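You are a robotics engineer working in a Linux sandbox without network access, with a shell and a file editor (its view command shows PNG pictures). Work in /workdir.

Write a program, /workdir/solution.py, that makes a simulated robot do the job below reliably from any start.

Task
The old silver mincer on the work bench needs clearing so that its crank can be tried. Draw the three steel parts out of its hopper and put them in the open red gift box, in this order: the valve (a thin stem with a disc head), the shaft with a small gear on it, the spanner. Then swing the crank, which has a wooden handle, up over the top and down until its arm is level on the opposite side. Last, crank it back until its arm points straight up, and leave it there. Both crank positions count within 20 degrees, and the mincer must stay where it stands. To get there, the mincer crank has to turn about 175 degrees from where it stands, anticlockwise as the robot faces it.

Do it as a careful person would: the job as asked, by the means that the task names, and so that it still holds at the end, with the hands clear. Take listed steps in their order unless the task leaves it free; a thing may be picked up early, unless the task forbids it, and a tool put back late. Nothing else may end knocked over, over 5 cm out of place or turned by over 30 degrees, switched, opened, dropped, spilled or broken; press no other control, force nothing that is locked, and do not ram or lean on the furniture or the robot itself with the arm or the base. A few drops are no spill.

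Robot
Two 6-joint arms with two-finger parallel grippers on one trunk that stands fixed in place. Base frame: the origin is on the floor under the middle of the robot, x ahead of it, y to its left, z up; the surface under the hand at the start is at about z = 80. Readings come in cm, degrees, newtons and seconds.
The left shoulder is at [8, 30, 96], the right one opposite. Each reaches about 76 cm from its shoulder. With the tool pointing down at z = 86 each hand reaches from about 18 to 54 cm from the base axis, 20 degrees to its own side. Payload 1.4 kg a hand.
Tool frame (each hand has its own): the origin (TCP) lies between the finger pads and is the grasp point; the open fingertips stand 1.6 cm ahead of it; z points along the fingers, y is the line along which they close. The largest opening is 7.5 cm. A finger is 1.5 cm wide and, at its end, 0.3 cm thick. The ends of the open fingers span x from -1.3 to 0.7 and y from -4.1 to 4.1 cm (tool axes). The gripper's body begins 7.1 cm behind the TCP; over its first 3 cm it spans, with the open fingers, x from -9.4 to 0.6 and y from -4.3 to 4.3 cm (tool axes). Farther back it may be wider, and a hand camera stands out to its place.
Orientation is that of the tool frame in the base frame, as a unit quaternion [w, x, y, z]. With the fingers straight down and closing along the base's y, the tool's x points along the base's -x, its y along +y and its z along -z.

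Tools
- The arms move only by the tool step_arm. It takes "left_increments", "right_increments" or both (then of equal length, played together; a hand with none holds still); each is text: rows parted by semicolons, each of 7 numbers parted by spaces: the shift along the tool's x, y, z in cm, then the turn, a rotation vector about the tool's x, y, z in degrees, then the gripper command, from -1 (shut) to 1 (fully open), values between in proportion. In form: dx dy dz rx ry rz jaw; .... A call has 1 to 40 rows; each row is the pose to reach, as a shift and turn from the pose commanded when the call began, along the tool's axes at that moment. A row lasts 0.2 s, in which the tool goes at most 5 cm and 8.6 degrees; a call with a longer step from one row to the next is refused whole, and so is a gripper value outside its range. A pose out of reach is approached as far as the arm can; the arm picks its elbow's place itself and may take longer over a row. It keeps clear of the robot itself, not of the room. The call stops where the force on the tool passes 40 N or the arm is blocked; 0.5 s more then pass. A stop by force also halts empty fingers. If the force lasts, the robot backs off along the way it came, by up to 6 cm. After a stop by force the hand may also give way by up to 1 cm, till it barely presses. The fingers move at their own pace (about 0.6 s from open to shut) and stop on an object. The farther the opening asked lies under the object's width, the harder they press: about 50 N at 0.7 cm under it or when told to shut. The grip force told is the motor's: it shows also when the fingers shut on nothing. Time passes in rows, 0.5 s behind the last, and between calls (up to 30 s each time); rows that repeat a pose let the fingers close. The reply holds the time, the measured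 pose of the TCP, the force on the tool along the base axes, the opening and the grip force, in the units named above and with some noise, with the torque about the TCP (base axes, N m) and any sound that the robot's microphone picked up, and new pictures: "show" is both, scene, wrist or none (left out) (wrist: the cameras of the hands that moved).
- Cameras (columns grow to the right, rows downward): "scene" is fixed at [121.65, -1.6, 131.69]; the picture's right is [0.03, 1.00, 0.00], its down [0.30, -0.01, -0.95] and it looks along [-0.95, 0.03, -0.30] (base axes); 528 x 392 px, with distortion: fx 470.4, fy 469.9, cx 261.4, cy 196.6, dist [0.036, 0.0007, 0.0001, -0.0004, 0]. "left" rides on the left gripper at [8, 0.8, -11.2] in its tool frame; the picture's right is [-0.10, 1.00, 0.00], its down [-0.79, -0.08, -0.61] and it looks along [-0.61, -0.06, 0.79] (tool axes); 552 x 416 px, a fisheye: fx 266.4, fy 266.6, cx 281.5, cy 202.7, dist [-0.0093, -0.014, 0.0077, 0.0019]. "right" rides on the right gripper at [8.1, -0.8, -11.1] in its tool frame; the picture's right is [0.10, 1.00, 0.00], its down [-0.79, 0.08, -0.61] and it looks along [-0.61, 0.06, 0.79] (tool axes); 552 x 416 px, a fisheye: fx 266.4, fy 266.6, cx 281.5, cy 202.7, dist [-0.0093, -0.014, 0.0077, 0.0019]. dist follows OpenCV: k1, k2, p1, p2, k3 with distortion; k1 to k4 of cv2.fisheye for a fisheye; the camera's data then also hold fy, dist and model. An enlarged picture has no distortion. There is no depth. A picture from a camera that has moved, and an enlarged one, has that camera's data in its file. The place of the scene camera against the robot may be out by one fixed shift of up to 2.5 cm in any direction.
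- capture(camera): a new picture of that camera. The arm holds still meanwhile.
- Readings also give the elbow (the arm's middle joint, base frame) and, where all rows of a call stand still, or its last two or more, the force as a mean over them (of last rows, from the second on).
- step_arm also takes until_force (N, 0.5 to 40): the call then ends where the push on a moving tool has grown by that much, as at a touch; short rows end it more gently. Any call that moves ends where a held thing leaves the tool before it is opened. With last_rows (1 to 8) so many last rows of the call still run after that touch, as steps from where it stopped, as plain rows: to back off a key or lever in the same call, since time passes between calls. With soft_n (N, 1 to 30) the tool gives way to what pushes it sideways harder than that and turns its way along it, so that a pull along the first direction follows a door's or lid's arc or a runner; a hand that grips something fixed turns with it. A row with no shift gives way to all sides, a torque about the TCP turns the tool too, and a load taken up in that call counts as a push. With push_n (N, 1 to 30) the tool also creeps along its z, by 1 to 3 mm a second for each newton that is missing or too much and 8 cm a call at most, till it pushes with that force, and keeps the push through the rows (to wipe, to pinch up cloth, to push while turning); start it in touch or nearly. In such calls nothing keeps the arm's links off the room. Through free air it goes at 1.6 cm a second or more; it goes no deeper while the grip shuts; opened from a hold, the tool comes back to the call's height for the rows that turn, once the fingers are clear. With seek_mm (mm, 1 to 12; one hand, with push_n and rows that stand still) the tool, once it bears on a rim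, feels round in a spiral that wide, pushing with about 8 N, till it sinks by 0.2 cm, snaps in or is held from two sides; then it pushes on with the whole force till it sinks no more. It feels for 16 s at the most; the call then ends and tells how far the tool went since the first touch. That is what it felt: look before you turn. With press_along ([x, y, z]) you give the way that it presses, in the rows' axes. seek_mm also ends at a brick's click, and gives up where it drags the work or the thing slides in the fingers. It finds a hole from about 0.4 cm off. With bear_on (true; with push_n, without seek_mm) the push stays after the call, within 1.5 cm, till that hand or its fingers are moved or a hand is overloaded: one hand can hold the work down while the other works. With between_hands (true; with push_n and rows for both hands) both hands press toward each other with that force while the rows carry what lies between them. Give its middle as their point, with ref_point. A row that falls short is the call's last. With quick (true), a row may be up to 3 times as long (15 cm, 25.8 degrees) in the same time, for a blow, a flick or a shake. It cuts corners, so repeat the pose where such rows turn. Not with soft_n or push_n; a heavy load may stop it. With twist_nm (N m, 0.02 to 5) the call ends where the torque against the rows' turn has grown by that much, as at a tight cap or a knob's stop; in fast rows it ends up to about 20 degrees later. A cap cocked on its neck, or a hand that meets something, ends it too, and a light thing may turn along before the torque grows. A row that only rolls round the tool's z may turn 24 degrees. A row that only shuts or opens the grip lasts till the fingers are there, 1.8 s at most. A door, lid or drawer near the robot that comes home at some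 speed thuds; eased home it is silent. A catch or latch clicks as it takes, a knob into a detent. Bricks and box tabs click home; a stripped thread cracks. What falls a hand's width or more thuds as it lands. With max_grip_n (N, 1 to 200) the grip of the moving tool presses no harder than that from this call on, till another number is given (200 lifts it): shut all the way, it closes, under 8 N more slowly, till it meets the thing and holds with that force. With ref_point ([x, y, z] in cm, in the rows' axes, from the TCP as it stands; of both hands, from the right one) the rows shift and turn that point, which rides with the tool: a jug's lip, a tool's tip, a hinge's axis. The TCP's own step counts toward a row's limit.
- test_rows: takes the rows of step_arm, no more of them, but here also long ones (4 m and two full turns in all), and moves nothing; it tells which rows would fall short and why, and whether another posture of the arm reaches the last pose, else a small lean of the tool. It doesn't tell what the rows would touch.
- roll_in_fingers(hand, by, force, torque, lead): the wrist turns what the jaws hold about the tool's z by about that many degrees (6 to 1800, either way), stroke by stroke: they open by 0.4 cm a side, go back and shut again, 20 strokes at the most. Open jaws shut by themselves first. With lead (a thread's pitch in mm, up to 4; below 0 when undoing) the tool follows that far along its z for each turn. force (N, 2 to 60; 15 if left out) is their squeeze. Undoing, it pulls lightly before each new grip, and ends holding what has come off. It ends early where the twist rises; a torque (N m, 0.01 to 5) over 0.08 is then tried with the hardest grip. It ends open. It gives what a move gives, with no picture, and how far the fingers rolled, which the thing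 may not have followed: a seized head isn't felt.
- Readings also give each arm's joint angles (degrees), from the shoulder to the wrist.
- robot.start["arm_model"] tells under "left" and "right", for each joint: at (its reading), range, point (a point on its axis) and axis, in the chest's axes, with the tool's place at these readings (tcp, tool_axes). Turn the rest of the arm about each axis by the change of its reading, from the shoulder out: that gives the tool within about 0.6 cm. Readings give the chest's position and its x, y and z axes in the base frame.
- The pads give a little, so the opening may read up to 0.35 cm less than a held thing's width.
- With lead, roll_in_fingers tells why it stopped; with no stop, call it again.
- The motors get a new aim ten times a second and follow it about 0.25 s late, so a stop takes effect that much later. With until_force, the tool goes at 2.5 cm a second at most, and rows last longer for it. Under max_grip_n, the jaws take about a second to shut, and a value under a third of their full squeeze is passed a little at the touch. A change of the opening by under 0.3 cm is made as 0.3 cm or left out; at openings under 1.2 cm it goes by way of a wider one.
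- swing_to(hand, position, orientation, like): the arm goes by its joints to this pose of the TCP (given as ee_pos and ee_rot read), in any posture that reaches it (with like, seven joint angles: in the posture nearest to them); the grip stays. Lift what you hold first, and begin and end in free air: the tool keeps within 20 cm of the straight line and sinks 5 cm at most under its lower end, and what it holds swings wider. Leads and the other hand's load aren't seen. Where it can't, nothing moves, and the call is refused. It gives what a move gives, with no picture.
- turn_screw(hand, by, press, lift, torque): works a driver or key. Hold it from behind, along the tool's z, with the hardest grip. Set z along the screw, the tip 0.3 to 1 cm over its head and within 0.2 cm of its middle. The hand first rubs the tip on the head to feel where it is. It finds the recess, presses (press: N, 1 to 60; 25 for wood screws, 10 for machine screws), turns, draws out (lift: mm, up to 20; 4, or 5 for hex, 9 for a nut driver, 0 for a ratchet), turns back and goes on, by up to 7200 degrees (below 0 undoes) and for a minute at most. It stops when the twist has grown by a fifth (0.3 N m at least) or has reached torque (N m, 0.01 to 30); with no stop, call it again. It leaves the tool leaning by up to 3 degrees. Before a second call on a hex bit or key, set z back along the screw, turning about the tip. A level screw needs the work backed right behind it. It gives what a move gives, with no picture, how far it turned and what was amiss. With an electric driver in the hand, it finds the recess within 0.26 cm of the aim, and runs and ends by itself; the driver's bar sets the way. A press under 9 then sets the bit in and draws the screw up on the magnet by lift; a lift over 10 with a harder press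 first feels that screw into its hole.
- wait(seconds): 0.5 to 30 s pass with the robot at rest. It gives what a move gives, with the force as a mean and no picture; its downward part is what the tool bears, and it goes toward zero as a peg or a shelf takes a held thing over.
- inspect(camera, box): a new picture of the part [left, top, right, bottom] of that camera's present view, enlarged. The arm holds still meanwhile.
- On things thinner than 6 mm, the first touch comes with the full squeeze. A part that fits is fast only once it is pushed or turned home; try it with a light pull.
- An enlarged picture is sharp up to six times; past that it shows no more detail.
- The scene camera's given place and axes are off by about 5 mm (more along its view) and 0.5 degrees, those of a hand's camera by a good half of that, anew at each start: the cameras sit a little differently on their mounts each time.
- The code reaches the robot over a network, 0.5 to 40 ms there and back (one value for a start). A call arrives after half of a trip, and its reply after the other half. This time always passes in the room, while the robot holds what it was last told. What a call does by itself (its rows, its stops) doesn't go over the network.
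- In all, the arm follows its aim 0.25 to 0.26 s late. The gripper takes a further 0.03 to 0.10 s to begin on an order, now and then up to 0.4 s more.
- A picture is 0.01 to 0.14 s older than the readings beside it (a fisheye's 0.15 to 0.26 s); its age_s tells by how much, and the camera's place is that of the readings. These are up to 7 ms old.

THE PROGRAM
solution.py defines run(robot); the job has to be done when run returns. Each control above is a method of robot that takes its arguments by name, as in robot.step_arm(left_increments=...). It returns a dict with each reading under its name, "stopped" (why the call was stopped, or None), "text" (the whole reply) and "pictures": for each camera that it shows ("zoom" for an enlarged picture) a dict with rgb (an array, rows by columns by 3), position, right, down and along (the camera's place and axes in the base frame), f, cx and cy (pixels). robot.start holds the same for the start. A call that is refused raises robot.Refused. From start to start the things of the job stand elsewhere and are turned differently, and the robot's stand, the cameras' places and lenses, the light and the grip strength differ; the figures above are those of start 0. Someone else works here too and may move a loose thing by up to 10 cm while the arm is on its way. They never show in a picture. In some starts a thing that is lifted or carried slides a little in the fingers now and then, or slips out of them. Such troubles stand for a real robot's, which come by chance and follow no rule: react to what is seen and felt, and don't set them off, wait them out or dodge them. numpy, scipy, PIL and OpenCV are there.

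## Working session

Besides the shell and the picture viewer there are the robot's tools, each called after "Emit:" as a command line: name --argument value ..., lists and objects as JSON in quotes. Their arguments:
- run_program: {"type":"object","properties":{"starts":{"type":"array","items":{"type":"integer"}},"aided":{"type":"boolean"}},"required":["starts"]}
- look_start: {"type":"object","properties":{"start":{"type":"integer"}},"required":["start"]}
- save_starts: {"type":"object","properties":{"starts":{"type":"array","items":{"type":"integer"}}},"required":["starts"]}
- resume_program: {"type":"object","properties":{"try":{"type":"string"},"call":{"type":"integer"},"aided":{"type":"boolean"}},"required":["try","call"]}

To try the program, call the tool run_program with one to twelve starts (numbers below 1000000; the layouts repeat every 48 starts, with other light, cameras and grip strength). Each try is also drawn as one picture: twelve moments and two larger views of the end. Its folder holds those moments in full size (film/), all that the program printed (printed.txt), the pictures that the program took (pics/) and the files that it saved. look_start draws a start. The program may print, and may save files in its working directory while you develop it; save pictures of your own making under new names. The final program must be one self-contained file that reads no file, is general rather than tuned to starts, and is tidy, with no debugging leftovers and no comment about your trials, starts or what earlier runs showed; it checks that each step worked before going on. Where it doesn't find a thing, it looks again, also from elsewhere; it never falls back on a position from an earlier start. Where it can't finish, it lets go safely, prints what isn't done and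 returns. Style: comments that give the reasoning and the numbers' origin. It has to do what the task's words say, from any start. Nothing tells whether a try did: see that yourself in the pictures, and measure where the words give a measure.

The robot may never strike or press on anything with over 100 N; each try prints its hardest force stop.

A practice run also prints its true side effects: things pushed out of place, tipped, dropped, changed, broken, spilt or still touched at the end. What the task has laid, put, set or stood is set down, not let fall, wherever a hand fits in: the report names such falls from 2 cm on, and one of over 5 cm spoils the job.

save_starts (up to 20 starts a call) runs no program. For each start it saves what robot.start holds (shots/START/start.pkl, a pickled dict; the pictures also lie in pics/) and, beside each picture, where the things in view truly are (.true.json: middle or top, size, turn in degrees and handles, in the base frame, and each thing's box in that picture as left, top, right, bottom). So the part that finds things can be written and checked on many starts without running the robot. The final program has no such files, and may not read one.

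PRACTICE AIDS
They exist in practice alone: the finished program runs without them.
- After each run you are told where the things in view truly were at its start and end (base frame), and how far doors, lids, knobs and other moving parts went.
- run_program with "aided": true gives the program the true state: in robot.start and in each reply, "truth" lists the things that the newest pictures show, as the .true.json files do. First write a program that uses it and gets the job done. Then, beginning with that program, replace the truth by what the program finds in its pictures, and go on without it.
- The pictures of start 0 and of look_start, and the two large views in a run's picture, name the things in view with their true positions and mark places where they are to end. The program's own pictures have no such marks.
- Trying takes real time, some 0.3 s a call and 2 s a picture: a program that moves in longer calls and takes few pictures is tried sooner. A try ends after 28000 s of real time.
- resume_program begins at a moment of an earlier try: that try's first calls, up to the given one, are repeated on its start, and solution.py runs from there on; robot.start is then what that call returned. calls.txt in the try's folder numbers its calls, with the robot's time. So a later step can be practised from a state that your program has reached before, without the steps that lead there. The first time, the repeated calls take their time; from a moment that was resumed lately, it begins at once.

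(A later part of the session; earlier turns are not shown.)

```bash
cd /workdir && cat src/c_things.py src/d_arms.py
```

```text
# -------------------------------------------------------------------- things
# All sizes were measured in enlarged pictures of the things, to about 0.5 mm.

BENCH = 80.0  # height of the bench's top


class Part:
    """A steel part. Its z runs from its middle to the head that stands out of the hopper, its x away
    from the robot through the spanner's flat side."""

    def __init__(self, name, pieces, middle, lean, socket, head, waist, tail_width, rest):
        self.name, self.shape = name, Shape(pieces)
        # The sockets stand in a row that is turned 25 degrees to the mincer, and lean along that row.
        self.seat = pose(middle, rot(Z, -25) @ rot(X, -lean))
        self.bare = [np.maximum(piece, [-np.inf, -np.inf, socket]) for piece in pieces]  # above the socket's mouth
        self.head_at, self.head_width = head  # where the left hand holds it, and how wide it is there
        self.waist_at, self.waist_width = waist  # the same for the right hand
        self.tail_width = tail_width
        # Lying on something level: its middle's height, its slope, and its waist's width as seen from above.
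        self.rests_at, self.slope, self.lying_width = rest


def spanner_pieces():
    jaw = [(3.33, 0.6), (3.33, 1.17), (4.2, 1.12), (4.9, 0.82), (4.9, 0.6)]
    handle, neck = [(-4.9, 0.44), (1.54, 0.44)], [(1.54, 0.44), (2.69, 1.12), (3.33, 1.17)]
    mirrored = [[(z, -y) for z, y in outline] for outline in (handle, neck, jaw)]
    return [plate(outline, 0.4) for outline in (handle + mirrored[0], neck + mirrored[1], jaw, mirrored[2])]


# The spanner stands close before the valve's stem, so the valve is taken by the rim of its disc: the pads
# begin 0.6 cm below the grasp point, which leaves 0.55 cm both to the rim and to the spanner's jaw.
VALVE = Part("valve", [lathe([(-5.4, 0.27), (3.7, 0.27)]), lathe([(3.7, 0.27), (4.4, 0.45)]),
                       lathe([(4.4, 0.45), (4.87, 0.79)]), lathe([(4.87, 0.79), (5.1, 1.7), (5.4, 1.7)], 20)],
             middle=(8.1, 0.2, 7.1), lean=27, socket=-2.9,
             head=(5.05, 3.4), waist=(0.0, 0.54), tail_width=0.54, rest=(1.0, 7.8, 0.54))
SHAFT = Part("shaft", [lathe([(-5.65, 0.42), (-1.65, 0.42)]), lathe([(-1.65, 0.6), (1.3, 0.6)]),
                       lathe([(-0.71, 1.18), (1.03, 1.18)], 16), lathe([(1.3, 0.36), (4.56, 0.36)]),
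                       lathe([(4.56, 0.44), (5.65, 0.44)])],
             middle=(4.6, -3.3, 7.3), lean=-14.6, socket=-2.9,
             head=(3.4, 0.8), waist=(-0.3, 2.36), tail_width=0.84, rest=(1.15, 0, 2.36))
SPANNER = Part("spanner", spanner_pieces(),
               middle=(6.85, 0.15, 6.8), lean=9, socket=-2.3,
               head=(3.3, 2.34), waist=(-0.7, 0.4), tail_width=0.4, rest=(0.2, 0, 0.88))
PARTS = [VALVE, SHAFT, SPANNER]

# The mincer's frame lies at the crank's pivot, with x along the crank's axis, away from the robot.
PIVOT_HEIGHT = 10.7
HOPPER_TOP = np.array([6.0, -1.0, 6.0])  # the middle of the hopper's mouth and of the parts in it
ALONG_X = pose(R=rot(Y, 90))


def hopper_pieces():
    """The hopper's wall in 24 staves, from its oval, slightly tilted mouth down to the barrel."""
    angles = np.linspace(0, 2 * np.pi, 25)
    circle = np.stack([np.cos(angles), np.sin(angles), 0 * angles], 1)
    mouth = pose([5.84, -0.42, 4.71], rot(Y, -4.1) @ rot(X, -1.6) @ rot(Z, -28.6))
    throat = pose([5.74, -0.54, 1.0], rot(Z, -28.6))
    rings = np.stack([apply(T, circle * [a - wall, b - wall, 0])
                      for T, a, b in ((mouth, 3.7, 4.81), (throat, 2.94, 3.9)) for wall in (0, 0.3)], 1)
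    return [rings[i:i + 2].reshape(-1, 3) for i in range(24)]


BODY = hopper_pieces() + placed(ALONG_X, [lathe(profile, 16) for profile in (
    [(-0.72, 1.39), (0.47, 1.39)], [(0.5, 1.06), (1.45, 1.06)],  # hub and neck
    [(1.45, 1.68), (2.2, 2.32), (3.5, 2.89), (10.5, 2.9)], [(10.55, 3.41), (13.15, 3.41)])])  # barrel and ring
# The four-legged foot and the strands at the outlet are only kept clear of, so rough hulls will do.
FOOT = [lathe([(-PIVOT_HEIGHT, 5.5), (-2.5, 2)]) + 6.3 * X, block((13, -3.5, -PIVOT_HEIGHT), (20.5, 3.5, 3))]

# The crank's angle counts from level on the robot's right, up over the top (90) to level on its left (180).
CRANK_RADIUS = 17.28
CRANK_AT_REST = 5.7
HANDLE_TIP = -9.17
HANDLE_WIDTH = 2.34
CRANK_MIDDLE = np.array([-3.0, -12, 0])
CRANK = placed(pose([0, -CRANK_RADIUS, 0]) @ ALONG_X, [
    lathe([(HANDLE_TIP, 0.7), (-8, 1.09), (-6.5, 1.17), (-5, 1.17), (-3, 1.01), (-1.42, 0.81)], 16),
    lathe([(-1.42, 1.14), (-0.64, 1.14)], 16)]) + [
    np.vstack([block((-0.29, 0, -1.03), (0.11, 0, 1.03)),
               block((-1.17, -CRANK_RADIUS, -0.49), (-0.77, -CRANK_RADIUS, 0.49))])]


def crank_turn(angle):
    return pose(R=rot(X, -angle))


# The gift box's frame lies on the bench under its middle.
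BOX_HALF, BOX_WALL, BOX_HEIGHT, BOX_FLOOR = 6.55, 0.25, 9.7, 0.7
BOX = Shape([block((BOX_HALF - BOX_WALL, -BOX_HALF, 0), (BOX_HALF, BOX_HALF, BOX_HEIGHT)) @ rot(Z, turn).T
             for turn in (0, 90, 180, 270)])

# A finger is a wedge with one flat side at x = 0.58; its sections are (z, x of the slanting side, thickness).
FINGER = [(1.4, -0.53, 0.27), (0.5, -1.34, 0.37), (-1.5, -2.95, 0.76), (-4.2, -5.2, 1.9),
          (-4.8, -9.4, 2.7), (-6.3, -9.4, 2.7)]
PALM = [block((-9.4, -4.3, -9), (0.6, 4.3, -6.3)), lathe([(-17, 3), (-9, 3)], 8) - 4.41 * X]
CAMERA = [block((-1.5, -1.3, -12.8), (8, 1.3, -11.8)), block((7.2, -2, -14.1), (10.6, 2, -10.7))]


def finger_pieces(opening, sections=FINGER, margin=0.0):
    rings = [block((x - margin, opening / 2 - margin, z + margin), (0.58 + margin, opening / 2 + t + margin, z))
             for z, x, t in sections]
    return [np.vstack(pair) * [1, side, 1] for side in (1, -1) for pair in zip(rings, rings[1:])]


def fingertips(opening):
    """The last 5 cm of the fingers, whose outline is plain, and a screen for all that lies behind them."""
    return Shape(finger_pieces(opening, FINGER[:4])), Shape([block((-12, -9, -9), (1, 9, -3.6))] + PALM)


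# ---------------------------------------------------------------------- arms
# Links and limits are those of robot.start["arm_model"], the limits drawn in by 2 degrees.

UPPER_ARM, FOREARM, WRIST = 26.39, 25.23, 7.4
WRIST_TO_TCP = np.array([4.41, 0, 16.62])
ZEROS = np.array([0, 90, 13.76, 76.29, 0, 0])  # the joints' readings with the arm stretched out level
LOWEST, HIGHEST = np.array([-148, -88, 2, -88, -88, -118]), np.array([148, 118, 175, 88, 88, 118])
STIFFNESS = np.array([80, 80, 80, 10, 10, 10])  # N m a radian: the force readings against the joints' lag


class Trouble(Exception):
    """A step has gone wrong, or can't be done as things stand."""


def solve_joints(base, T):
    """Joint angles for one or many tool poses, and by how many cm the arm could stretch farther."""
    R = T[..., :3, :3]
    wrist = T[..., :3, 3] - R @ WRIST_TO_TCP - base
    heading = np.arctan2(wrist[..., 1], wrist[..., 0])
    ahead = np.stack([np.cos(heading), np.sin(heading), 0 * heading], -1)
    x_side, y_side, z_side = ((R[..., k] * np.cross(Z, ahead)).sum(-1) for k in range(3))
    tilt = np.arctan2((R[..., 2] * ahead).sum(-1), -R[..., 2, 2])
    out = np.hypot(wrist[..., 0], wrist[..., 1]) - 2 - WRIST * np.sin(tilt)
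    up = wrist[..., 2] + WRIST * np.cos(tilt)
    span = np.hypot(out, up)
    bend = np.arccos(((span ** 2 - UPPER_ARM ** 2 - FOREARM ** 2) / (2 * UPPER_ARM * FOREARM)).clip(-1, 1))
    rise = np.arctan2(up, out) + np.arctan2(FOREARM * np.sin(bend), UPPER_ARM + FOREARM * np.cos(bend))
    angles = [heading, -rise, bend, rise - bend - tilt, np.arcsin(z_side.clip(-1, 1)), np.arctan2(x_side, y_side)]
    return np.degrees(np.stack(angles, -1)) + ZEROS, UPPER_ARM + FOREARM - span


def joint_places(base, joints):
    """Where the elbow and the wrist's two joints are."""
    heading, drop, bend, nod = (joints - ZEROS)[:4]
    slopes = np.radians(np.cumsum([drop, bend, nod + 90]))
    links = np.stack([np.cos(slopes), 0 * slopes, -np.sin(slopes)], 1) * [[UPPER_ARM], [FOREARM], [WRIST]]
    return base + (2 * X + np.cumsum(links, 0)) @ rot(Z, heading).T


def tool_pose(base, joints):
    heading, drop, bend, nod, side, roll = joints - ZEROS
    R = rot(Z, heading) @ rot(Y, drop + bend + nod) @ rot(X, side) @ pointing(0, 0, roll)
    return pose(joint_places(base, joints)[2] + R @ WRIST_TO_TCP, R)


class Belief:
    """A Kalman filter over everything that the pictures tell about, in named groups of numbers.

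    The hands lie up to 2 cm and 6 degrees from their readings. One constant offset for each joint explains
    that to about 0.2 cm and 0.7 degrees; the rest, the play, holds only near one posture. Every sight of a
    known shape tells something about both."""

    PLAY = 0.5  # degrees in each joint

    def __init__(self):
        sizes = {"left": 6, "right": 6, "left play": 6, "right play": 6,  # joint offsets
                 "mincer": 4, "box": 4,  # x, y, z, heading
                 "crank": 1, "part": 6}  # its angle; shift and turn of the part in hand or about to be taken
        ends = np.cumsum(list(sizes.values()))
        self.slots = {name: slice(end - size, end) for (name, size), end in zip(sizes.items(), ends)}
        self.state, self.covariance = np.zeros(ends[-1]), np.zeros((ends[-1], ends[-1]))
        for side in ("left", "right"):
            self.reset(side, 0, [0.7, 2.2, 2.5, 3, 1.8, 3])
            self.reset(side + " play", 0, self.PLAY)

    def __getitem__(self, name):
        return self.state[self.slots[name]]

    def scale(self, name, factor):
        slot = self.slots[name]
        self.state[slot] *= factor
        self.covariance[slot] *= factor
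        self.covariance[:, slot] *= factor

    def loosen(self, name, deviations):
        slot = self.slots[name]
        self.covariance[slot, slot] += np.diag(np.square(deviations) * np.ones(len(self[name])))

    def reset(self, name, values, deviations):
        self.scale(name, 0)
        self.state[self.slots[name]] = values
        self.loosen(name, deviations)

    def travel(self, side, degrees):
        """What was learnt about an arm's play fades over some 40 degrees of its joints' travel."""
        kept = np.exp(-degrees / 40)
        self.scale(side + " play", kept)
        self.loosen(side + " play", self.PLAY * np.sqrt(1 - kept ** 2))

    def standing(self, name):
        return pose(self[name][:3], rot(Z, self[name][3]))

    def stand(self, name, T, height, shift, turn):
        self.reset(name, [*T[:2, 3], height, turn_of(T[:3, :3])[2]], [shift, shift, 0.2, turn])

    def effect(self, place, centre):
        """How each number of the state nudges the pose that the function place gives."""
        before, columns = place(), []
        for i in range(len(self.state)):
            self.state[i] += 0.01
            columns.append(nudge_between(before, place(), centre) / 0.01)
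            self.state[i] -= 0.01
        return np.array(columns).T

    def learn(self, J, doubt, match):
        gain = self.covariance @ J.T @ inv(doubt)
        self.state += gain @ match.d
        self.covariance -= gain @ (doubt - match.covariance) @ gain.T


class Arm:
    """One arm, steered in true poses: its readings corrected by the belief."""

    def __init__(self, robot, side, belief):
        self.robot, self.side, self.belief = robot, side, belief
        self.base = np.array([6, 30 if side == "left" else -30, 96])
        # The place of rest lies before the crank's sweep, and outside the other arm's room.
        self.rest = pose([36, 30 if side == "left" else -42, 108], pointing(-10, 45))
        self.reply = self.reading = self.joints = self.width = None
        self.note(robot.start)
        self.opening, self.laden = 7.5, False
        self.aim = self.joints  # the joint angles last commanded
        self.way = np.zeros(6)  # the direction in which each joint last turned
        self.sag = np.zeros(6)  # how far each joint gives under the load
        self.lens = View(robot.start["pictures"][side], inv(self.reading))  # the camera in the tool's frame
        self.mount = np.eye(4)
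        self.calibrate_camera(robot.start["pictures"][side])

    def note(self, reply):
        w, x, y, z = reply[self.side + "_ee_rot"]
        self.reading = pose(reply[self.side + "_ee_pos"], Rotation.from_quat([x, y, z, w]).as_matrix())
        self.reply, self.joints = reply, solve_joints(self.base, self.reading)[0]
        self.width = reply[self.side + "_width"]

    @property
    def offsets(self):
        return self.belief[self.side] + self.belief[self.side + " play"]

    @property
    def pose(self):
        return tool_pose(self.base, self.joints + self.offsets)

    def slack(self, T):
        """How well poses are in reach, in cm of stretch or 8 degrees to a joint's limit; below 0 they aren't."""
        joints, spare = solve_joints(self.base, np.asarray(T))
        joints = joints - self.offsets
        return np.minimum(spare, np.minimum(joints - LOWEST, HIGHEST - joints).min(-1) / 8)

    @staticmethod
    def friction(joints):
        """By how many degrees each joint stops short of its aim; the shoulder's grows with its load."""
        drop, bend = np.radians(joints - ZEROS)[1:3]
        out = UPPER_ARM * np.cos(drop) + FOREARM * np.cos(drop + bend)
        return np.array([0.17, max(0.3, 0.019 * out), 0.55, 0.5, 0.33, 0.25])

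    def send(self, aims, **options):
        """Commands joint angles row by row. Tells whether all rows were in reach."""
        before, poses = self.joints, [tool_pose(self.base, self.aim)]
        for aim in aims:
            poses += line(poses[-1], tool_pose(self.base, aim), 4.8, 8.3)  # a row may go 5 cm and 8.6 degrees
        for first in range(0, len(poses) - 1, 40):
            rows = [inv(poses[first]) @ T for T in poses[first + 1:first + 41]]
            text = ";".join(" ".join("%.4f" % value for value in (*T[:3, 3], *turn_of(T[:3, :3]),
                                                                  self.opening / 3.75 - 1)) for T in rows)
            self.note(self.robot.step_arm(**{self.side + "_increments": text}, **options))
            stopped, short = self.reply["stopped"], "out of reach" in self.reply["text"]
            if stopped or short:
                break
        self.belief.travel(self.side, norm(self.joints - before))
        self.aim = aims[-1]
        if stopped or short:  # the next rows count from where the arm is; a row that fell short keeps its lead
            self.aim, self.way = self.joints + (0 if stopped else (self.aim - self.joints).clip(-3, 3)), np.zeros(6)
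        if stopped:
            self.note(self.robot.wait(seconds=1))  # fingers that have lost their part need time to shut
        if self.laden and self.width < 0.1:
            self.laden = False
            raise Trouble("the part has slipped out of the %s hand" % self.side)
        if stopped:
            raise Trouble(stopped)
        return not short

    def follow(self, path):
        """Goes through true poses, each joint led by its friction and sag so that it ends where it should."""
        at = start = self.joints
        lead, aims = self.aim - at, []
        for goal in solve_joints(self.base, np.array(path))[0] - self.offsets:
            turning, far = np.abs(goal - at) > 0.1, np.abs(goal - start) > 2
            way = np.where(turning, np.sign(goal - at), self.way)
            # A joint that goes on a little the same way keeps the lead that it has just proved to need.
            # One that turns back a little gets less than its friction, as falling short is easier to mend.
            fresh = self.sag + way * self.friction(goal) * np.where(far, 1, 0.7)
            lead = np.where(far | (way != self.way), fresh, lead)
            at, self.way = np.where(turning, goal, at), way
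            aims.append(at + lead)
            aims[-1][2] = max(aims[-1][2], ZEROS[2] + 3)  # the elbow never goes through its straight place
        if not self.send(aims):
            return
        given = self.aim - self.joints - self.way * self.friction(self.joints)
        if norm(self.joints - start) > 10:  # no load here gives 2 degrees: more than that is a miscounted aim
            self.aim = self.aim - given + given.clip(-2, 2)
        self.sag += np.where(self.way * (self.joints - start) > 0.3, 0.5 * (given.clip(-2, 2) - self.sag), 0)

    def pull(self, path, force):
        """Goes through true poses, each joint led so that a hand that is held back pulls with a force along them.
        A plain move pulls askew then, as the arm is twice as stiff sideways as upward, and the wrist nods."""
        goals = solve_joints(self.base, np.array(path))[0] - self.offsets
        along = unit(path[-1][:3, 3] - path[0][:3, 3])
        levers = np.array([tool_pose(self.base, self.joints + self.offsets + turn)[:3, 3] for turn in np.eye(6)])
        torques = force * np.degrees(levers - self.pose[:3, 3]) @ along / 100
        self.way = np.sign(goals[-1] - goals[0])
        self.send(list(goals + self.sag + self.way * self.friction(self.joints) + np.degrees(torques / STIFFNESS)))

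    def way_between(self, start, goal, step):
        """The straight way; where that leaves the reach, the joints' own way, which doesn't."""
        path = line(start, goal, step)
        if self.slack(path).min() > 0:
            return path
        ends = solve_joints(self.base, np.array([start, goal]))[0]
        return [tool_pose(self.base, joints) for joints in np.linspace(*ends, len(path) + 1)[1:]]

    def move(self, goal, step=3.0, within=np.inf):
        """Goes straight to goal, step cm a row, and corrects itself until it is within so many cm."""
        if self.slack(goal) < -0.7:
            raise Trouble("a pose is out of the %s arm's reach" % self.side)
        self.follow(self.way_between(self.pose, goal, step))
        for _ in range(5):
            if norm(self.pose[:3, 3] - goal[:3, 3]) > within:
                self.follow([goal])

    def grip(self, opening, **options):
        self.opening, self.laden = min(opening, 7.5), False
        self.send([self.aim], **options)

    def shut_on(self, width, force=200):
        """Shuts the fingers. Tells whether they stand at a thing's width; the pads give by up to 0.35 cm."""
        self.grip(0, max_grip_n=force)
        return max(width - 0.6, 0.1) < self.width < width + 0.4

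    def way_back(self, T):
        """The way from a pose among the things to the place of rest: first back along the fingers."""
        clear = next((backed(T, by) for by in (12, 8, 4) if self.slack(backed(T, by)) > 0.3), T)
        return line(T, clear, 1.5) + self.way_between(clear, self.rest, 3)

    def withdraw(self):
        """Lets go of anything but a carried part, and takes the hand to its place of rest."""
        if not self.laden:
            self.grip(self.width + 2)  # no wider while things may stand close by
        if norm(self.pose[:3, 3] - self.rest[:3, 3]) > 3:
            self.follow(self.way_back(self.pose))
        if not self.laden:
            self.grip(7.5)

    def calibrate_camera(self, picture):
        """The camera sits some 3 mm and 0.3 degrees from its given place; the fingertips show where."""
        view = View(picture, inv(self.reading))
        tips, roots = fingertips(self.width)
        match = fit(view, tips, np.eye(4), view.eye, spread(0.28, 0.3, view.eye), [(roots, np.eye(4))], draws=2500)
        if match.quality > 0.3:
            self.mount = inv(match.pose)

    def look(self, points=None, margin=1.5):
        """A new picture, enlarged to the given points with a margin in cm."""
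        if points is None:
            picture = self.robot.capture(camera=self.side)["pictures"][self.side]
        else:
            local = apply(inv(self.pose @ self.mount), points)
            pixels = self.lens.project(local)
            rim = margin * self.lens.focal[0] / norm(local.mean(0) - self.lens.eye)
            size = np.array(self.lens.rgb.shape[1::-1])
            low = (pixels.min(0) - rim).clip(0, size - 60)
            high = (pixels.max(0) + rim).clip(low + 60, size)
            picture = self.robot.inspect(camera=self.side, box=[int(v) for v in (*low, *high)])["pictures"]["zoom"]
        return View(picture, self.pose @ self.mount @ inv(self.reading))

    def screen(self):
        """The hand, as it hides things from a camera."""
        return Shape(finger_pieces(self.width, margin=0.12) + PALM), self.pose

    def sight(self, view, shape, place, centre, screens=(), good=0.3, **options):
        """Looks in this hand's view for a shape near the pose that the function place gives, and learns from
        it. Tells whether it was found. centre is a point in the shape's frame, about the middle of what shows."""
        view.pose = self.pose @ self.mount @ self.lens.pose
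        centre = apply(place(), centre)
        J = self.belief.effect(place, centre) - self.belief.effect(lambda: self.pose, centre)
        doubt = J @ self.belief.covariance @ J.T + spread(0.08, 0.5, centre)  # the shapes' own faults
        match = fit(view, shape, place(), centre, doubt, [self.screen(), *screens], **options)
        if match.quality < good or match.count < 40:
            return False
        self.belief.learn(J, doubt, match)
        return True
```

```bash
cd /workdir && cat src/e_plan.py
```

```text
# ------------------------------------------------------------------ planning

LEFT_AXES = np.array([[0, 0, 1], [0, 1, 0], [-1, 0, 0]], float)  # fingers along a part's x, camera toward its tail
LEAD = 26  # tilted by so much, the hand's lopsided body stands squarely over its fingers and fits into the box


def left_hold(part):
    """The left tool's pose in the part's frame."""
    return pose([0, 0, part.head_at], LEFT_AXES)


def right_hold(at, lead):
    """The right tool's pose in a part's frame: a quarter turn round it from the left's, clear of that hand,
    and with the part's head lead degrees ahead."""
    return pose([0, 0, at], rot(Z, 90) @ LEFT_AXES @ rot(Y, -lead))


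def corner_gap(a, b):
    """Signed distance from the quarter plane where a and b are both below zero."""
    return np.hypot(np.maximum(a, 0), np.maximum(b, 0)) + np.minimum(np.maximum(a, b), 0)


def rod_gap(points, a, b, radius):
    """Distance of points from a round rod that goes from a to b."""
    along = ((points - a) @ (b - a) / ((b - a) @ (b - a))).clip(0, 1)
    return norm(points - a - along[..., None] * (b - a), axis=-1) - radius


def mincer_rods(mincer, angle):
    """The mincer, roughly, as rods: handle, arm, barrel, and hopper with its parts and feet."""
    end = apply(crank_turn(angle), [0, -CRANK_RADIUS, 0])
    rods = [(end + (HANDLE_TIP + 0.8) * X, end - X, 1.2), (end - X, 0 * X, 1.1), (2 * X, 11 * X, 3.5),
            ([6, 0, -8], [7, 0, 9], 5.5)]
    return [(apply(mincer, a), apply(mincer, b), radius) for a, b, radius in rods]


def tool_poses(settings):
    """Poses from rows of x, y, z, heading, tilt, and a lean about the level line of that heading."""
    T = np.tile(np.eye(4), (len(settings), 1, 1))
    T[:, :3, :3] = Rotation.from_euler("ZXY", settings[:, [3, 5, 4]] * [1, 1, -1], degrees=True).as_matrix()
    T[:, :3, :3] = T[:, :3, :3] @ pointing(0, 0)
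    T[:, :3, 3] = settings[:, :3]
    return T


def climb(merit, start, scatter, rounds, draws=120):
    """Random search: each round draws settings like the best fifth of the last. Gives the best and its merit."""
    rng = np.random.default_rng(0)
    best, covariance = start, np.diag(np.square(scatter))
    for _ in range(rounds):
        tries = np.vstack([best, rng.multivariate_normal(best, covariance, draws)])
        merits = merit(tries)
        steps = tries[np.argsort(-merits)[:draws // 5]] - best
        best, covariance = best + steps[0], 0.4 * covariance + 0.6 * steps.T @ steps / len(steps)
    return best, merits.max()


class Laying:
    """The search for a way to lay a part, held at a given pose in the tool, on the box's floor.

    A part is only 1.3 cm shorter than the box is wide, the crank may stand over the box, and a far box can
    only be reached with the hand tilted toward its near wall. So the poses with the most room are searched,
    as settings for tool_poses in the box's frame."""

    def __init__(self, arm, part, held, opening, box, laid, rods):
        self.arm, self.part, self.held, self.box = arm, part, held, box
        inner = np.vstack([apply(held, part.shape.wire(1.0)), Shape(finger_pieces(opening) + PALM).wire(1.0)])
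        outer = Shape(CAMERA).wire(1.0)  # the camera stays outside the box, the rest inside its walls
        self.points = np.float32(np.vstack([inner, outer]))
        self.outward = np.float32(np.r_[-np.ones(len(inner)), np.ones(len(outer))])
        rods = [(np.float32(apply(inv(box), a)), np.float32(apply(inv(box), b)), radius) for a, b, radius in rods]
        self.rods = [rod for rod in rods if rod_gap(10 * Z, *rod) < 25]
        self.laid = [apply(T, [-5 * Z, 5 * Z]) for T in laid]
        self.bearing = bearing(apply(inv(box), arm.base), 0 * Z)

    def survey(self, settings):
        """The room to all sides, which is below zero where the arm doesn't reach, and the lowest point's height."""
        T = tool_poses(settings)
        moved = self.points @ np.float32(T[:, :3, :3].transpose(0, 2, 1)) + np.float32(T[:, None, :3, 3])
        beyond = np.abs(moved[..., :2]).max(-1) - BOX_HALF + BOX_WALL / 2
        gaps = [corner_gap(self.outward * beyond - BOX_WALL / 2, moved[..., 2] - BOX_HEIGHT).min(1)]
        gaps += [rod_gap(moved, *rod).min(1) - 0.2 for rod in self.rods]  # the crank's place is less sure
        return np.min(gaps + [2 * self.arm.slack(self.box @ T)], axis=0), moved[..., 2].min(1)

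    def lowered(self, settings):
        """The settings with z counted from where the hand or the part comes within 0.2 cm of the floor."""
        lowest = (tool_poses(settings)[:, 2, :3] @ self.points.T).min(1)
        return np.c_[settings[:, :2], BOX_FLOOR + 0.2 - lowest + np.abs(settings[:, 2]), settings[:, 3:]]

    def merit(self, settings):
        """Room beyond 1 cm is worth little. Next come a fall of under 2 cm, and fingertips that don't come down
        on the parts laid before."""
        settings = self.lowered(settings)
        room = self.survey(settings)[0]
        fall = (tool_poses(settings) @ self.held)[:, 2, 3] - BOX_FLOOR - self.part.rests_at
        twist = np.abs(settings[:, 3] - self.bearing) + np.abs(settings[:, 5])
        merit = np.minimum(room, 1 + 0.1 * (room - 1)) - 0.002 * twist
        merit -= 0.05 * fall + 0.1 * np.maximum(fall - 1.5, 0) + 3 * np.maximum(fall - 4, 0)
        return merit + sum(0.1 * np.minimum(rod_gap(settings[:, :3], a, b, 0) - 2.5, 0) for a, b in self.laid)

    def way_up(self, end):
        """The way out of the box and past the crank, 1.5 cm a step, and the least room on it.
        A dozen ways are followed at once, since the roomiest at first may end under the handle."""
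        rng = np.random.default_rng(0)
        scatter = np.array([0.45, 0.45, 0, 3, 3, 3])
        ways, least, costs = end[None, None], self.survey(end[None])[0], np.zeros(1)
        while self.survey(ways[0, -1:])[1][0] < BOX_HEIGHT + 5.5:  # the handle ends 4 cm over the rim
            parents = np.arange(240) % len(ways)
            changes = rng.standard_normal((240, 6)).clip(-2, 2) * np.linspace(0, 1.5, 240)[:, None] * (scatter > 0)
            steps = changes * scatter + [0, 0, 1.5, 0, 0, 0]
            halfway, room = (self.survey(ways[parents, -1] + share * steps)[0] for share in (0.5, 1))
            least = np.min([least[parents], halfway, room], axis=0)
            costs = costs[parents] + 0.015 * (changes ** 2).sum(1) - 0.2 * np.minimum(room, 2)
            kept = np.argsort(costs - 3 * np.minimum(least, 1))[:12]
            ways = np.concatenate([ways[parents], (ways[parents, -1] + steps)[:, None]], 1)[kept]
            least, costs = least[kept], costs[kept]
        return ways[0], least[0]

    def best(self):
        """Settings from the box's floor up to over it, and their merit; None where there is no way."""
        ends = []
        for heading in self.bearing + np.arange(-75, 76, 25):
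            start = np.r_[-(pointing(heading, LEAD) @ self.held[:3, 3])[:2], 0, heading, LEAD, 0]
            ends.append(climb(self.merit, start, [1.5, 1.5, 0.5, 10, 8, 12], 14))
        found, worth = None, -np.inf
        for settings, merit in sorted(ends, key=lambda end: -end[1]):
            end = self.lowered(settings[None])
            room = self.survey(end)[0][0]
            if room > 0.3 and merit > worth + 0.05:
                way, least = self.way_up(end[0])
                merit -= min(room, 1) - min(least, 1)
                if least > 0.3 and merit > worth:
                    found, worth = way, merit
        return found, worth


def room_for(arm, poses, points, obstacles):
    """The least room that some points of the tool, and the forearm, have at these poses; below zero where
    they don't fit or the arm doesn't reach."""
    poses = np.array(poses)
    places = np.array([joint_places(arm.base, joints) for joints in solve_joints(arm.base, poses)[0]])
    links = np.vstack([np.linspace(places[:, k], places[:, k + 1], 8).reshape(-1, 3) for k in (0, 1)])
    moved = points @ poses[:, :3, :3].transpose(0, 2, 1) + poses[:, None, :3, 3]
    behind_fingers = moved[:, points[:, 2] < -5]  # only the fingers and the part may touch the bench
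    return min(obstacles.distance(moved).min(), obstacles.distance(links).min() - 3.5,  # the links' half thickness
               behind_fingers[..., 2].min() - BENCH, 2 * arm.slack(poses).min())


def roomiest(arm, poses, merits, points, obstacles):
    """Of many tool poses, the one whose merit and room on the way back add up to most; None where none has room."""
    best, worth = None, -np.inf
    reached = np.flatnonzero((arm.slack(poses) > 0.2) & np.isfinite(merits))
    for i in reached[np.argsort(-merits[reached])][:150]:
        if merits[i] + 1 > worth:  # room counts up to 1 cm
            room = room_for(arm, [poses[i], *arm.way_back(poses[i])[1::2]], points, obstacles)
            if room > 0.2 and merits[i] + min(room, 1) > worth:
                best, worth = poses[i], merits[i] + min(room, 1)
    return best


def hand_points(opening):
    return Shape(finger_pieces(opening) + PALM + CAMERA).wire(1.5)


def hopper_grasp(arm, part, T, obstacles):
    """A tool pose that takes a part by its head where it leans in the hopper at T, or None."""
    spins = range(0, 360, 180 if part is SPANNER else 15)  # the spanner is taken across its jaw
    turns = np.array(list(product(spins, range(-60, 61, 15))))
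    poses = np.array([T @ pose(R=rot(Z, spin)) @ left_hold(part) @ pose(R=rot(Y, lead)) for spin, lead in turns])
    return roomiest(arm, poses, -0.01 * np.abs(turns[:, 1]), hand_points(part.head_width + 2.5), obstacles)


def bench_grasp(arm, part, T, obstacles):
    """A tool pose that takes a part by its waist where it lies on the bench at T, or None.

    The fingertips come down to the bench. The hand is best tilted along the part as it has to be in the box;
    it may lean sideways only as far as the higher finger still reaches below the part's middle."""
    axis = T[:3, 2] * [1, 1, 0]
    middle = apply(T, part.waist_at * Z)
    heading = bearing(0 * axis, axis)
    settings = np.array([[*middle, heading + turn, tilt, lean] for turn, tilt, lean
                         in product((0, 180), range(2, 45, 6), range(-32, 33, 4))])
    poses = tool_poses(settings)
    opened, shut = (np.array([finger_pieces(width, FINGER[:2])[k] @ poses[:, 2, :3].T for k in (0, 1)]).min(1)
                    for width in (part.lying_width + 2, part.lying_width))  # each finger's lowest point
    rise = BENCH - middle[2] - opened.min(0)
    poses[:, :3, 3] += poses[:, :3, 2] * (rise / poses[:, 2, 2])[:, None]
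    below = -(shut.max(0) + rise)
    merits = 2 * np.minimum(below, 0.4) - 0.015 * np.abs(settings[:, 4] - LEAD) - 0.01 * np.abs(settings[:, 5])
    return roomiest(arm, poses, np.where(below > 0, merits, -np.inf), hand_points(part.lying_width + 2), obstacles)


def bench_place(arm, part, held, mincer, taker, obstacles):
    """A tool pose that lays a held part on the free bench before the mincer, in the taker's reach; or None."""
    spots = apply(mincer, list(product((-14, -10), range(-12, 21, 4), [0])))
    settings = np.array([[x, y, BENCH, bearing(taker.base, (x, y)) + turn, tilt, 0] for (x, y, _), turn, tilt
                         in product(spots, (0, -30, -60), range(2, 45, 8))])
    poses, carried = tool_poses(settings), apply(held, part.shape.wire(1.0))
    points = np.vstack([carried, hand_points(arm.width + 1.2)])
    poses[:, 2, 3] += 0.1 - (poses[:, 2, :3] @ points.T).min(1)
    poses[:, :2, 3] -= (poses[:, :3, :3] @ held[:3, 3])[:, :2]
    fall = (poses @ held)[:, 2, 3] - BENCH - part.rests_at
    settings[:, 2], settings[:, 4] = BENCH + 1.5, LEAD
    merits = 0.5 * np.minimum(taker.slack(tool_poses(settings)), 2) - 0.5 * fall
    return roomiest(arm, poses, merits, points, obstacles)
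```

```bash
cd /workdir && cat src/f_scene.py
```

```text
# ------------------------------------------------------------------- looking

# In the mincer's frame: where the hands look at it from, 6 cm or more before the handle's sweep.
LEFT_POST = pose([-16, 12, 14], pointing(-30, 52))
RIGHT_POST = pose([-16, -14, 16], pointing(30, 52))


def redness(view):
    """The pixels of the gift box's paper; the bench's orange wood has more green than that."""
    red, rest = view.rgb[..., 0].astype(float), view.rgb[..., 1:].max(2).astype(float)
    return (red - rest > 0.55 * red) & (red > 45)


def box_agreement(view, red, boxes, screens):
    """For each pose of the box, the pixels of its outer walls that are red, less those that aren't and less the
    red ones in its opening, which tells it from shut red things; and the red share of its walls."""
    across, up = np.meshgrid(np.linspace(-5.6, 5.6, 7), np.linspace(1, 8.7, 5))
    wall = np.stack([BOX_HALF + 0 * up, across, up], -1).reshape(-1, 3)
    opening = np.stack([across, 1.4 * (up - 4.85), BOX_HEIGHT + 0 * up], -1).reshape(-1, 3)
    turns = [rot(Z, turn) for turn in (0, 90, 180, 270)]
    points = np.vstack([wall @ R.T for R in turns] + [opening])
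    normals = np.repeat([R @ X for R in turns] + [Z], len(wall), axis=0)
    is_wall = normals[:, 2] == 0
    points = points @ boxes[:, :3, :3].transpose(0, 2, 1) + boxes[:, None, :3, 3]
    sight = view.eye - points
    area = np.maximum(((normals @ boxes[:, :3, :3].transpose(0, 2, 1)) * sight).sum(2), 0) / norm(sight, axis=2) ** 3
    pixels = view.project(points)
    area *= view.read(view.open_pixels(BENCH, screens), pixels)
    seen_red = area * view.read(red, pixels)
    good, whole = seen_red[:, is_wall].sum(1), area[:, is_wall].sum(1)
    return good - 0.7 * (whole - good) - seen_red[:, ~is_wall].sum(1), good / (whole + 1e-9)


def loose_poses(spots, slopes, along, away, rng):
    """A part's poses at random headings, with its point along z at the spots and its x about along away."""
    headings, slopes = rng.uniform(0, 2 * np.pi, len(spots)), np.radians(slopes) * np.ones(len(spots))
    axes = np.stack([np.cos(slopes) * np.cos(headings), np.cos(slopes) * np.sin(headings), np.sin(slopes)], 1)
    sides = unit(np.cross(axes, away))
    T = np.tile(np.eye(4), (len(spots), 1, 1))
    T[:, :3] = np.stack([np.cross(sides, axes), sides, axes, spots - along * axes], -1)
    return T


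class Scene:
    """Where the things are believed to be, and the ways to look for them."""

    def __init__(self, robot):
        self.belief, self.rng = Belief(), np.random.default_rng(0)
        self.left, self.right = (Arm(robot, side, self.belief) for side in ("left", "right"))
        self.belief.reset("crank", CRANK_AT_REST, 1)
        self.seats = {part: part.seat for part in PARTS}  # the parts in the hopper, in the mincer's frame
        self.laid = {}  # the parts in the box, in its frame
        self.part = self.anchor = self.nominal = None

    def mincer(self):
        return self.belief.standing("mincer")

    def box(self):
        return self.belief.standing("box")

    def angle(self):
        return self.belief["crank"][0]

    def crank(self):
        return self.mincer() @ crank_turn(self.angle())

    def track(self, part, anchor, nominal, shift, turn):
        """Follows a part from now on, at the pose nominal in the frame that the function anchor gives.
        It may be shifted and turned from there by so much along and about that frame's axes."""
        self.part, self.anchor, self.nominal = part, anchor, nominal
        self.belief.reset("part", 0, [*shift, *turn])

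    def track_loose(self, part, T, shift=(1, 1, 0.1), turn=(1, 1, 5)):
        self.track(part, lambda: pose(T[:3, 3]), pose(R=T[:3, :3]), shift, turn)

    def part_pose(self):
        shift, turn = np.split(self.belief["part"], 2)
        return self.anchor() @ pose(shift, rot(turn, norm(turn))) @ self.nominal

    def mincer_pieces(self, crank=True, without=None):
        """The mincer with the parts that are in it, in its own frame."""
        parts = [piece for part, seat in self.seats.items() if part is not without for piece in placed(seat, part.bare)]
        return BODY + parts + (placed(crank_turn(self.angle()), CRANK) if crank else [])

    def mincer_screen(self, **choice):
        return Shape(self.mincer_pieces(**choice) + FOOT), self.mincer()

    def obstacles(self, without=None):
        mincer = self.mincer_pieces(without=without) + FOOT
        return Shape(placed(self.mincer(), mincer) + [apply(self.box(), BOX.corners)])

    # The mincer and its crank

    def see_mincer(self, arm, view, crank=False, **options):
        """Without the crank as a rule, which may have turned."""
        return arm.sight(view, Shape(self.mincer_pieces(crank)), self.mincer, HOPPER_TOP, **options)

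    def check_mincer(self):
        """Tells whether the mincer is about where it was."""
        arm = self.left
        arm.move(self.mincer() @ LEFT_POST)
        self.belief.loosen("mincer", [0.5, 0.5, 0, 2])
        view = arm.look(apply(self.mincer(), np.vstack(self.mincer_pieces(crank=False))), 4)
        return self.see_mincer(arm, view, draws=8000)

    def find_mincer(self):
        """Searches all of the bench that both arms reach, from one place after another."""
        arm, shape = self.left, Shape(self.mincer_pieces())
        for position, heading in (([40, 17, 110], -20), ([40, 4, 112], -12), ([41, 28, 110], -35)):
            arm.move(pose(position, pointing(heading, 43)))
            view = arm.look()
            guess = pose([60, 5, BENCH + PIVOT_HEIGHT])
            centre = apply(guess, HOPPER_TOP)
            doubt = spread([7, 7, 0.3], [0.1, 0.1, 4], centre) + spread(0.7, 3, centre, arm.pose[:3, 3])
            match = fit(view, shape, guess, centre, doubt, [arm.screen()], draws=40000, finalists=16)
            if match.quality > 0.25:
                self.belief.stand("mincer", match.pose, BENCH + PIVOT_HEIGHT, 3, 4)
                if self.see_mincer(arm, view, crank=True, draws=12000, good=0.25) and self.check_mincer():
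                    # The hands rest over the bench from now on, so that nothing can slip to the floor.
                    self.left.rest[0, 3] = self.right.rest[0, 3] = self.mincer()[0, 3] - 14
                    return
        raise Trouble("the mincer isn't found")

    def see_crank(self, arm, view, **options):
        return arm.sight(view, Shape(CRANK), self.crank, CRANK_MIDDLE, [self.mincer_screen(crank=False)], **options)

    def find_crank(self, arm):
        """Only friction holds the crank, and a jolt lets it sink. So it is looked for near its last angle,
        and failing that at all angles that the bench leaves it."""
        view, shape, screens = arm.look(), Shape(CRANK), [arm.screen(), self.mincer_screen(crank=False)]

        def score(angle):
            T = self.mincer() @ crank_turn(angle)
            centre = apply(T, CRANK_MIDDLE)
            doubt = spread(0.4, 1, centre) + spread(0, [4, 0, 0], centre, T[:3, 3], T[:3, :3])
            return fit(view, shape, T, centre, doubt, screens, draws=600, finalists=2).score

        last = self.angle()
        for angles in (last + np.arange(-24, 25, 8), np.arange(-30, 211, 8)):
            self.belief.reset("crank", max(angles, key=score), 5)
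            if self.see_crank(arm, view, good=0.35):
                return
        self.belief.reset("crank", last, 5)
        raise Trouble("the crank isn't found")

    # The gift box

    def see_box(self, view):
        return self.right.sight(view, BOX, self.box, 6 * Z, [self.mincer_screen()], good=0.4)

    def check_box(self):
        """Someone may have moved the box. Tells whether it is about where it was."""
        arm = self.right
        self.belief.loosen("box", [1.2, 1.2, 0, 5])
        view = arm.look()
        if not self.see_box(view):
            return False
        if norm(apply(self.crank(), [-5, -CRANK_RADIUS, 0]) - apply(self.box(), BOX_HEIGHT * Z)) < 16:
            self.belief.loosen("crank", 1)  # the hand has to pass close by the handle
            self.see_crank(arm, view)
        return True

    def search_box(self):
        """Tries the box at all places near something red that is in the right arm's reach."""
        arm = self.right
        view = arm.look()
        red = redness(view)
        spots = view.on_level(np.argwhere(red)[:, ::-1], BENCH + BOX_HEIGHT / 2)
        spots = spots[norm(spots - arm.base, axis=1) < 85, :2]
        spots, counts = np.unique((spots / 3).round() * 3, axis=0, return_counts=True)
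        grid = np.array([spot for spot in product(np.arange(20, 90, 1.5), np.arange(-80, 30, 1.5))
                         if (norm(spots[counts > 10] - spot, axis=1) < 8).any()])
        if not len(grid):
            return False
        boxes = np.array([pose([x, y, BENCH], R) for R in [rot(Z, turn) for turn in range(0, 90, 10)] for x, y in grid])
        agreement, share = box_agreement(view, red, boxes, [arm.screen(), self.mincer_screen()])
        self.belief.stand("box", boxes[agreement.argmax()], BENCH, 2, 6)
        return share[agreement.argmax()] > 0.55 and self.see_box(view)

    def find_box(self):
        for position, heading in (([40, -30, 108], 0), ([42, -16, 110], -10), ([40, -42, 108], 15)):
            self.right.move(pose(position, pointing(heading, 34)))
            if self.search_box():
                return
        raise Trouble("the gift box isn't found")

    # The part that is tracked

    def see_seated(self):
        """Looks at the hopper and then at the part in it. A part that is missed there has to be searched for."""
        arm, part = self.left, self.part
        around = [apply(each.seat, np.vstack(each.bare)) for each in PARTS] + [HOPPER_TOP + [[0, 5, -3], [0, -5, -3]]]
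        view = arm.look(apply(self.mincer(), np.vstack(around + [apply(self.seats[part], part.head_at * Z)])))
        if not self.see_mincer(arm, view):
            raise Trouble("the mincer isn't where it was")
        if not arm.sight(view, Shape(part.bare), self.part_pose, part.head_at * Z,
                         [self.mincer_screen(without=part)], draws=1000, finalists=4):
            del self.seats[part]
            raise Trouble("the %s isn't where it was in the hopper" % part.name)

    def close_up(self, arm):
        return arm.look(apply(self.part_pose(), self.part.shape.corners), 2.5)

    def see_loose(self, arm, **options):
        screens = [self.mincer_screen(), (BOX, self.box())]
        return arm.sight(self.close_up(arm), self.part.shape, self.part_pose, 0 * Z, screens, **options)

    def see_held(self, arm, other):
        """Looks at the part between the hands. The other hand's fingertips show where that hand truly is."""
        view, (tips, roots) = self.close_up(arm), fingertips(other.width)
        arm.sight(view, tips, lambda: other.pose, 0 * Z, [(roots, other.pose), (self.part.shape, self.part_pose())])
        return arm.sight(view, self.part.shape, self.part_pose, 0 * Z, [other.screen()])

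    def see_near_end(self):
        """The direction in which the right camera sees the nearer end of the part in its hand. It sees the part
        nearly end on, which is too little to measure it by but shows well whether it has slid."""
        arm, view, T = self.right, self.close_up(self.right), self.part_pose()
        doubt = spread([0.6, 0.1, 0.3], [1.5, 8, 1.5], arm.pose[:3, 3], axes=arm.pose[:3, :3])
        match = fit(view, self.part.shape, T, arm.pose[:3, 3], doubt, [arm.screen()])
        return unit(min(apply(inv(view.pose) @ match.pose, [5 * Z, -5 * Z]), key=norm))

    # A part that has fallen

    def over_box(self):
        return np.abs((inv(self.box()) @ self.part_pose())[:2, 3]).max() < BOX_HALF

    def search_part(self, arm, part, poses, shift, turn):
        """Looks for a part at many poses, from which it may be shifted and turned by so much, and checks the best
        fit, either way round, in a picture of its own. The part is tracked there if it is found."""
        def best_fit(view, guesses, **options):
            return max((fit(view, part.shape, T, T[:3, 3], spread(shift, turn, T[:3, 3]), screens, **options)
                        for T in guesses), key=Match.distinctness)

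        screens = [arm.screen(), self.mincer_screen(), (BOX, self.box())]
        view = arm.look(poses[::20, :3, 3], 5)
        T = best_fit(view, likeliest(view, part.shape, poses, screens), draws=600, finalists=3).pose
        best = best_fit(arm.look(apply(T, part.shape.corners), 2.5), [T, pose(T[:3, 3], rot(Z, 180) @ T[:3, :3])])
        if best.distinctness() < 0.16:  # parts reach 0.2 to 0.35, clutter 0.1
            return False
        self.track_loose(part, best.pose, shift, turn)
        if self.over_box():
            self.laid[part] = inv(self.box()) @ best.pose
        return True

    def search_level(self, arm, part, frame, half):
        """Looks for a part that lies within a square, half cm to each side of a frame's origin."""
        spots = apply(frame, np.c_[self.rng.uniform(-half, half, (400 * half ** 2, 2)), np.zeros(400 * half ** 2)])
        poses = loose_poses(spots + part.rests_at * Z, part.slope, 0, -Z, self.rng)
        return self.search_part(arm, part, poses, (0.8, 0.8, 0.1), (1.5, 1.5, 5))

    def search_floor(self, part):
        """Looks for a part in the box, from where the right hand stands over it."""
        return self.search_level(self.right, part, shifted(self.box(), (BOX_FLOOR + 0.3) * Z), 5)

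    def search_box_for(self, part):
        arm, middle = self.right, apply(self.box(), 18 * Z)  # the hand passes 3 cm over the crank there
        for tilt in range(15, 50, 5):
            over = pose(middle, pointing(bearing(arm.base, middle), tilt))
            if arm.slack(over) > 0.3:
                arm.follow(arm.way_back(over)[::-1] + [over])
                found = self.search_floor(part)
                arm.withdraw()
                return found
        return False

    def search_bench(self, arm, spot, part):
        """Looks at the bench about a spot, as steeply as the arm can from above the parts in the hopper.
        Each tilt has the distance that puts the spot 20 degrees off the camera's axis, clear of the fingers."""
        heading = bearing(arm.base, spot)
        for tilt, distance in ((10, 10), (20, 16), (30, 24), (38, 33)):
            above = pose(spot + 28 * Z - distance * rot(Z, heading) @ X, pointing(heading, tilt))
            if arm.slack(above) > 0.3:
                arm.move(above)
                found = self.search_level(arm, part, pose(spot), 12)
                arm.move(arm.rest)
                return found
        return False

    def search_hopper(self, part):
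        """Looks for a part that stands in the hopper at any lean, its tail among the sockets. One view can't
        tell that lean, so both hands look. The part gets a new seat."""
        left, right = self.left, self.right
        left.move(self.mincer() @ LEFT_POST)
        tails = apply(self.mincer(), self.rng.normal(HOPPER_TOP - [0, -0.5, 3.5], [1.8, 2.2, 1.2], (60000, 3)))
        away = unit(tails[0] - left.pose[:3, 3])
        poses = loose_poses(tails, self.rng.uniform(10, 90, len(tails)), -5.3, away, self.rng)
        found = self.search_part(left, part, poses, (1, 1, 1), (8, 8, 8)) and self.see_loose(left)
        if found:
            right.move(self.mincer() @ RIGHT_POST)
            found = self.see_loose(right)
            right.move(right.rest)
        left.move(left.rest)
        if found:
            self.seats[part] = inv(self.mincer()) @ self.part_pose()
        return found

    def find_part(self, part):
        """Searches the hopper, the box and the bench for a part, beginning near where it was last known to be."""
        last, over_box = self.part_pose()[:3, 3], self.over_box()
        places = [(norm(apply(self.mincer(), HOPPER_TOP)[:2] - last[:2]), self.search_hopper),
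                  (0 if over_box else 30, self.search_box_for)]
        for x, y in product(self.mincer()[0, 3] + np.array([-12, 6]), range(-48, 43, 18)):
            spot = np.array([x, y, BENCH])
            for rank, arm in enumerate(sorted((self.left, self.right), key=lambda arm: norm(spot - arm.base))):
                places.append((norm(spot[:2] - last[:2]) + 10 * rank, partial(self.search_bench, arm, spot)))
        if any(search(part) for _, search in sorted(places, key=lambda place: place[0])):
            return
        if not over_box:
            raise Trouble("the %s isn't found" % part.name)
        # It fell over the opening and lies nowhere else, so the near wall or the other parts hide it.
        self.laid[part] = inv(self.box()) @ self.part_pose()
```

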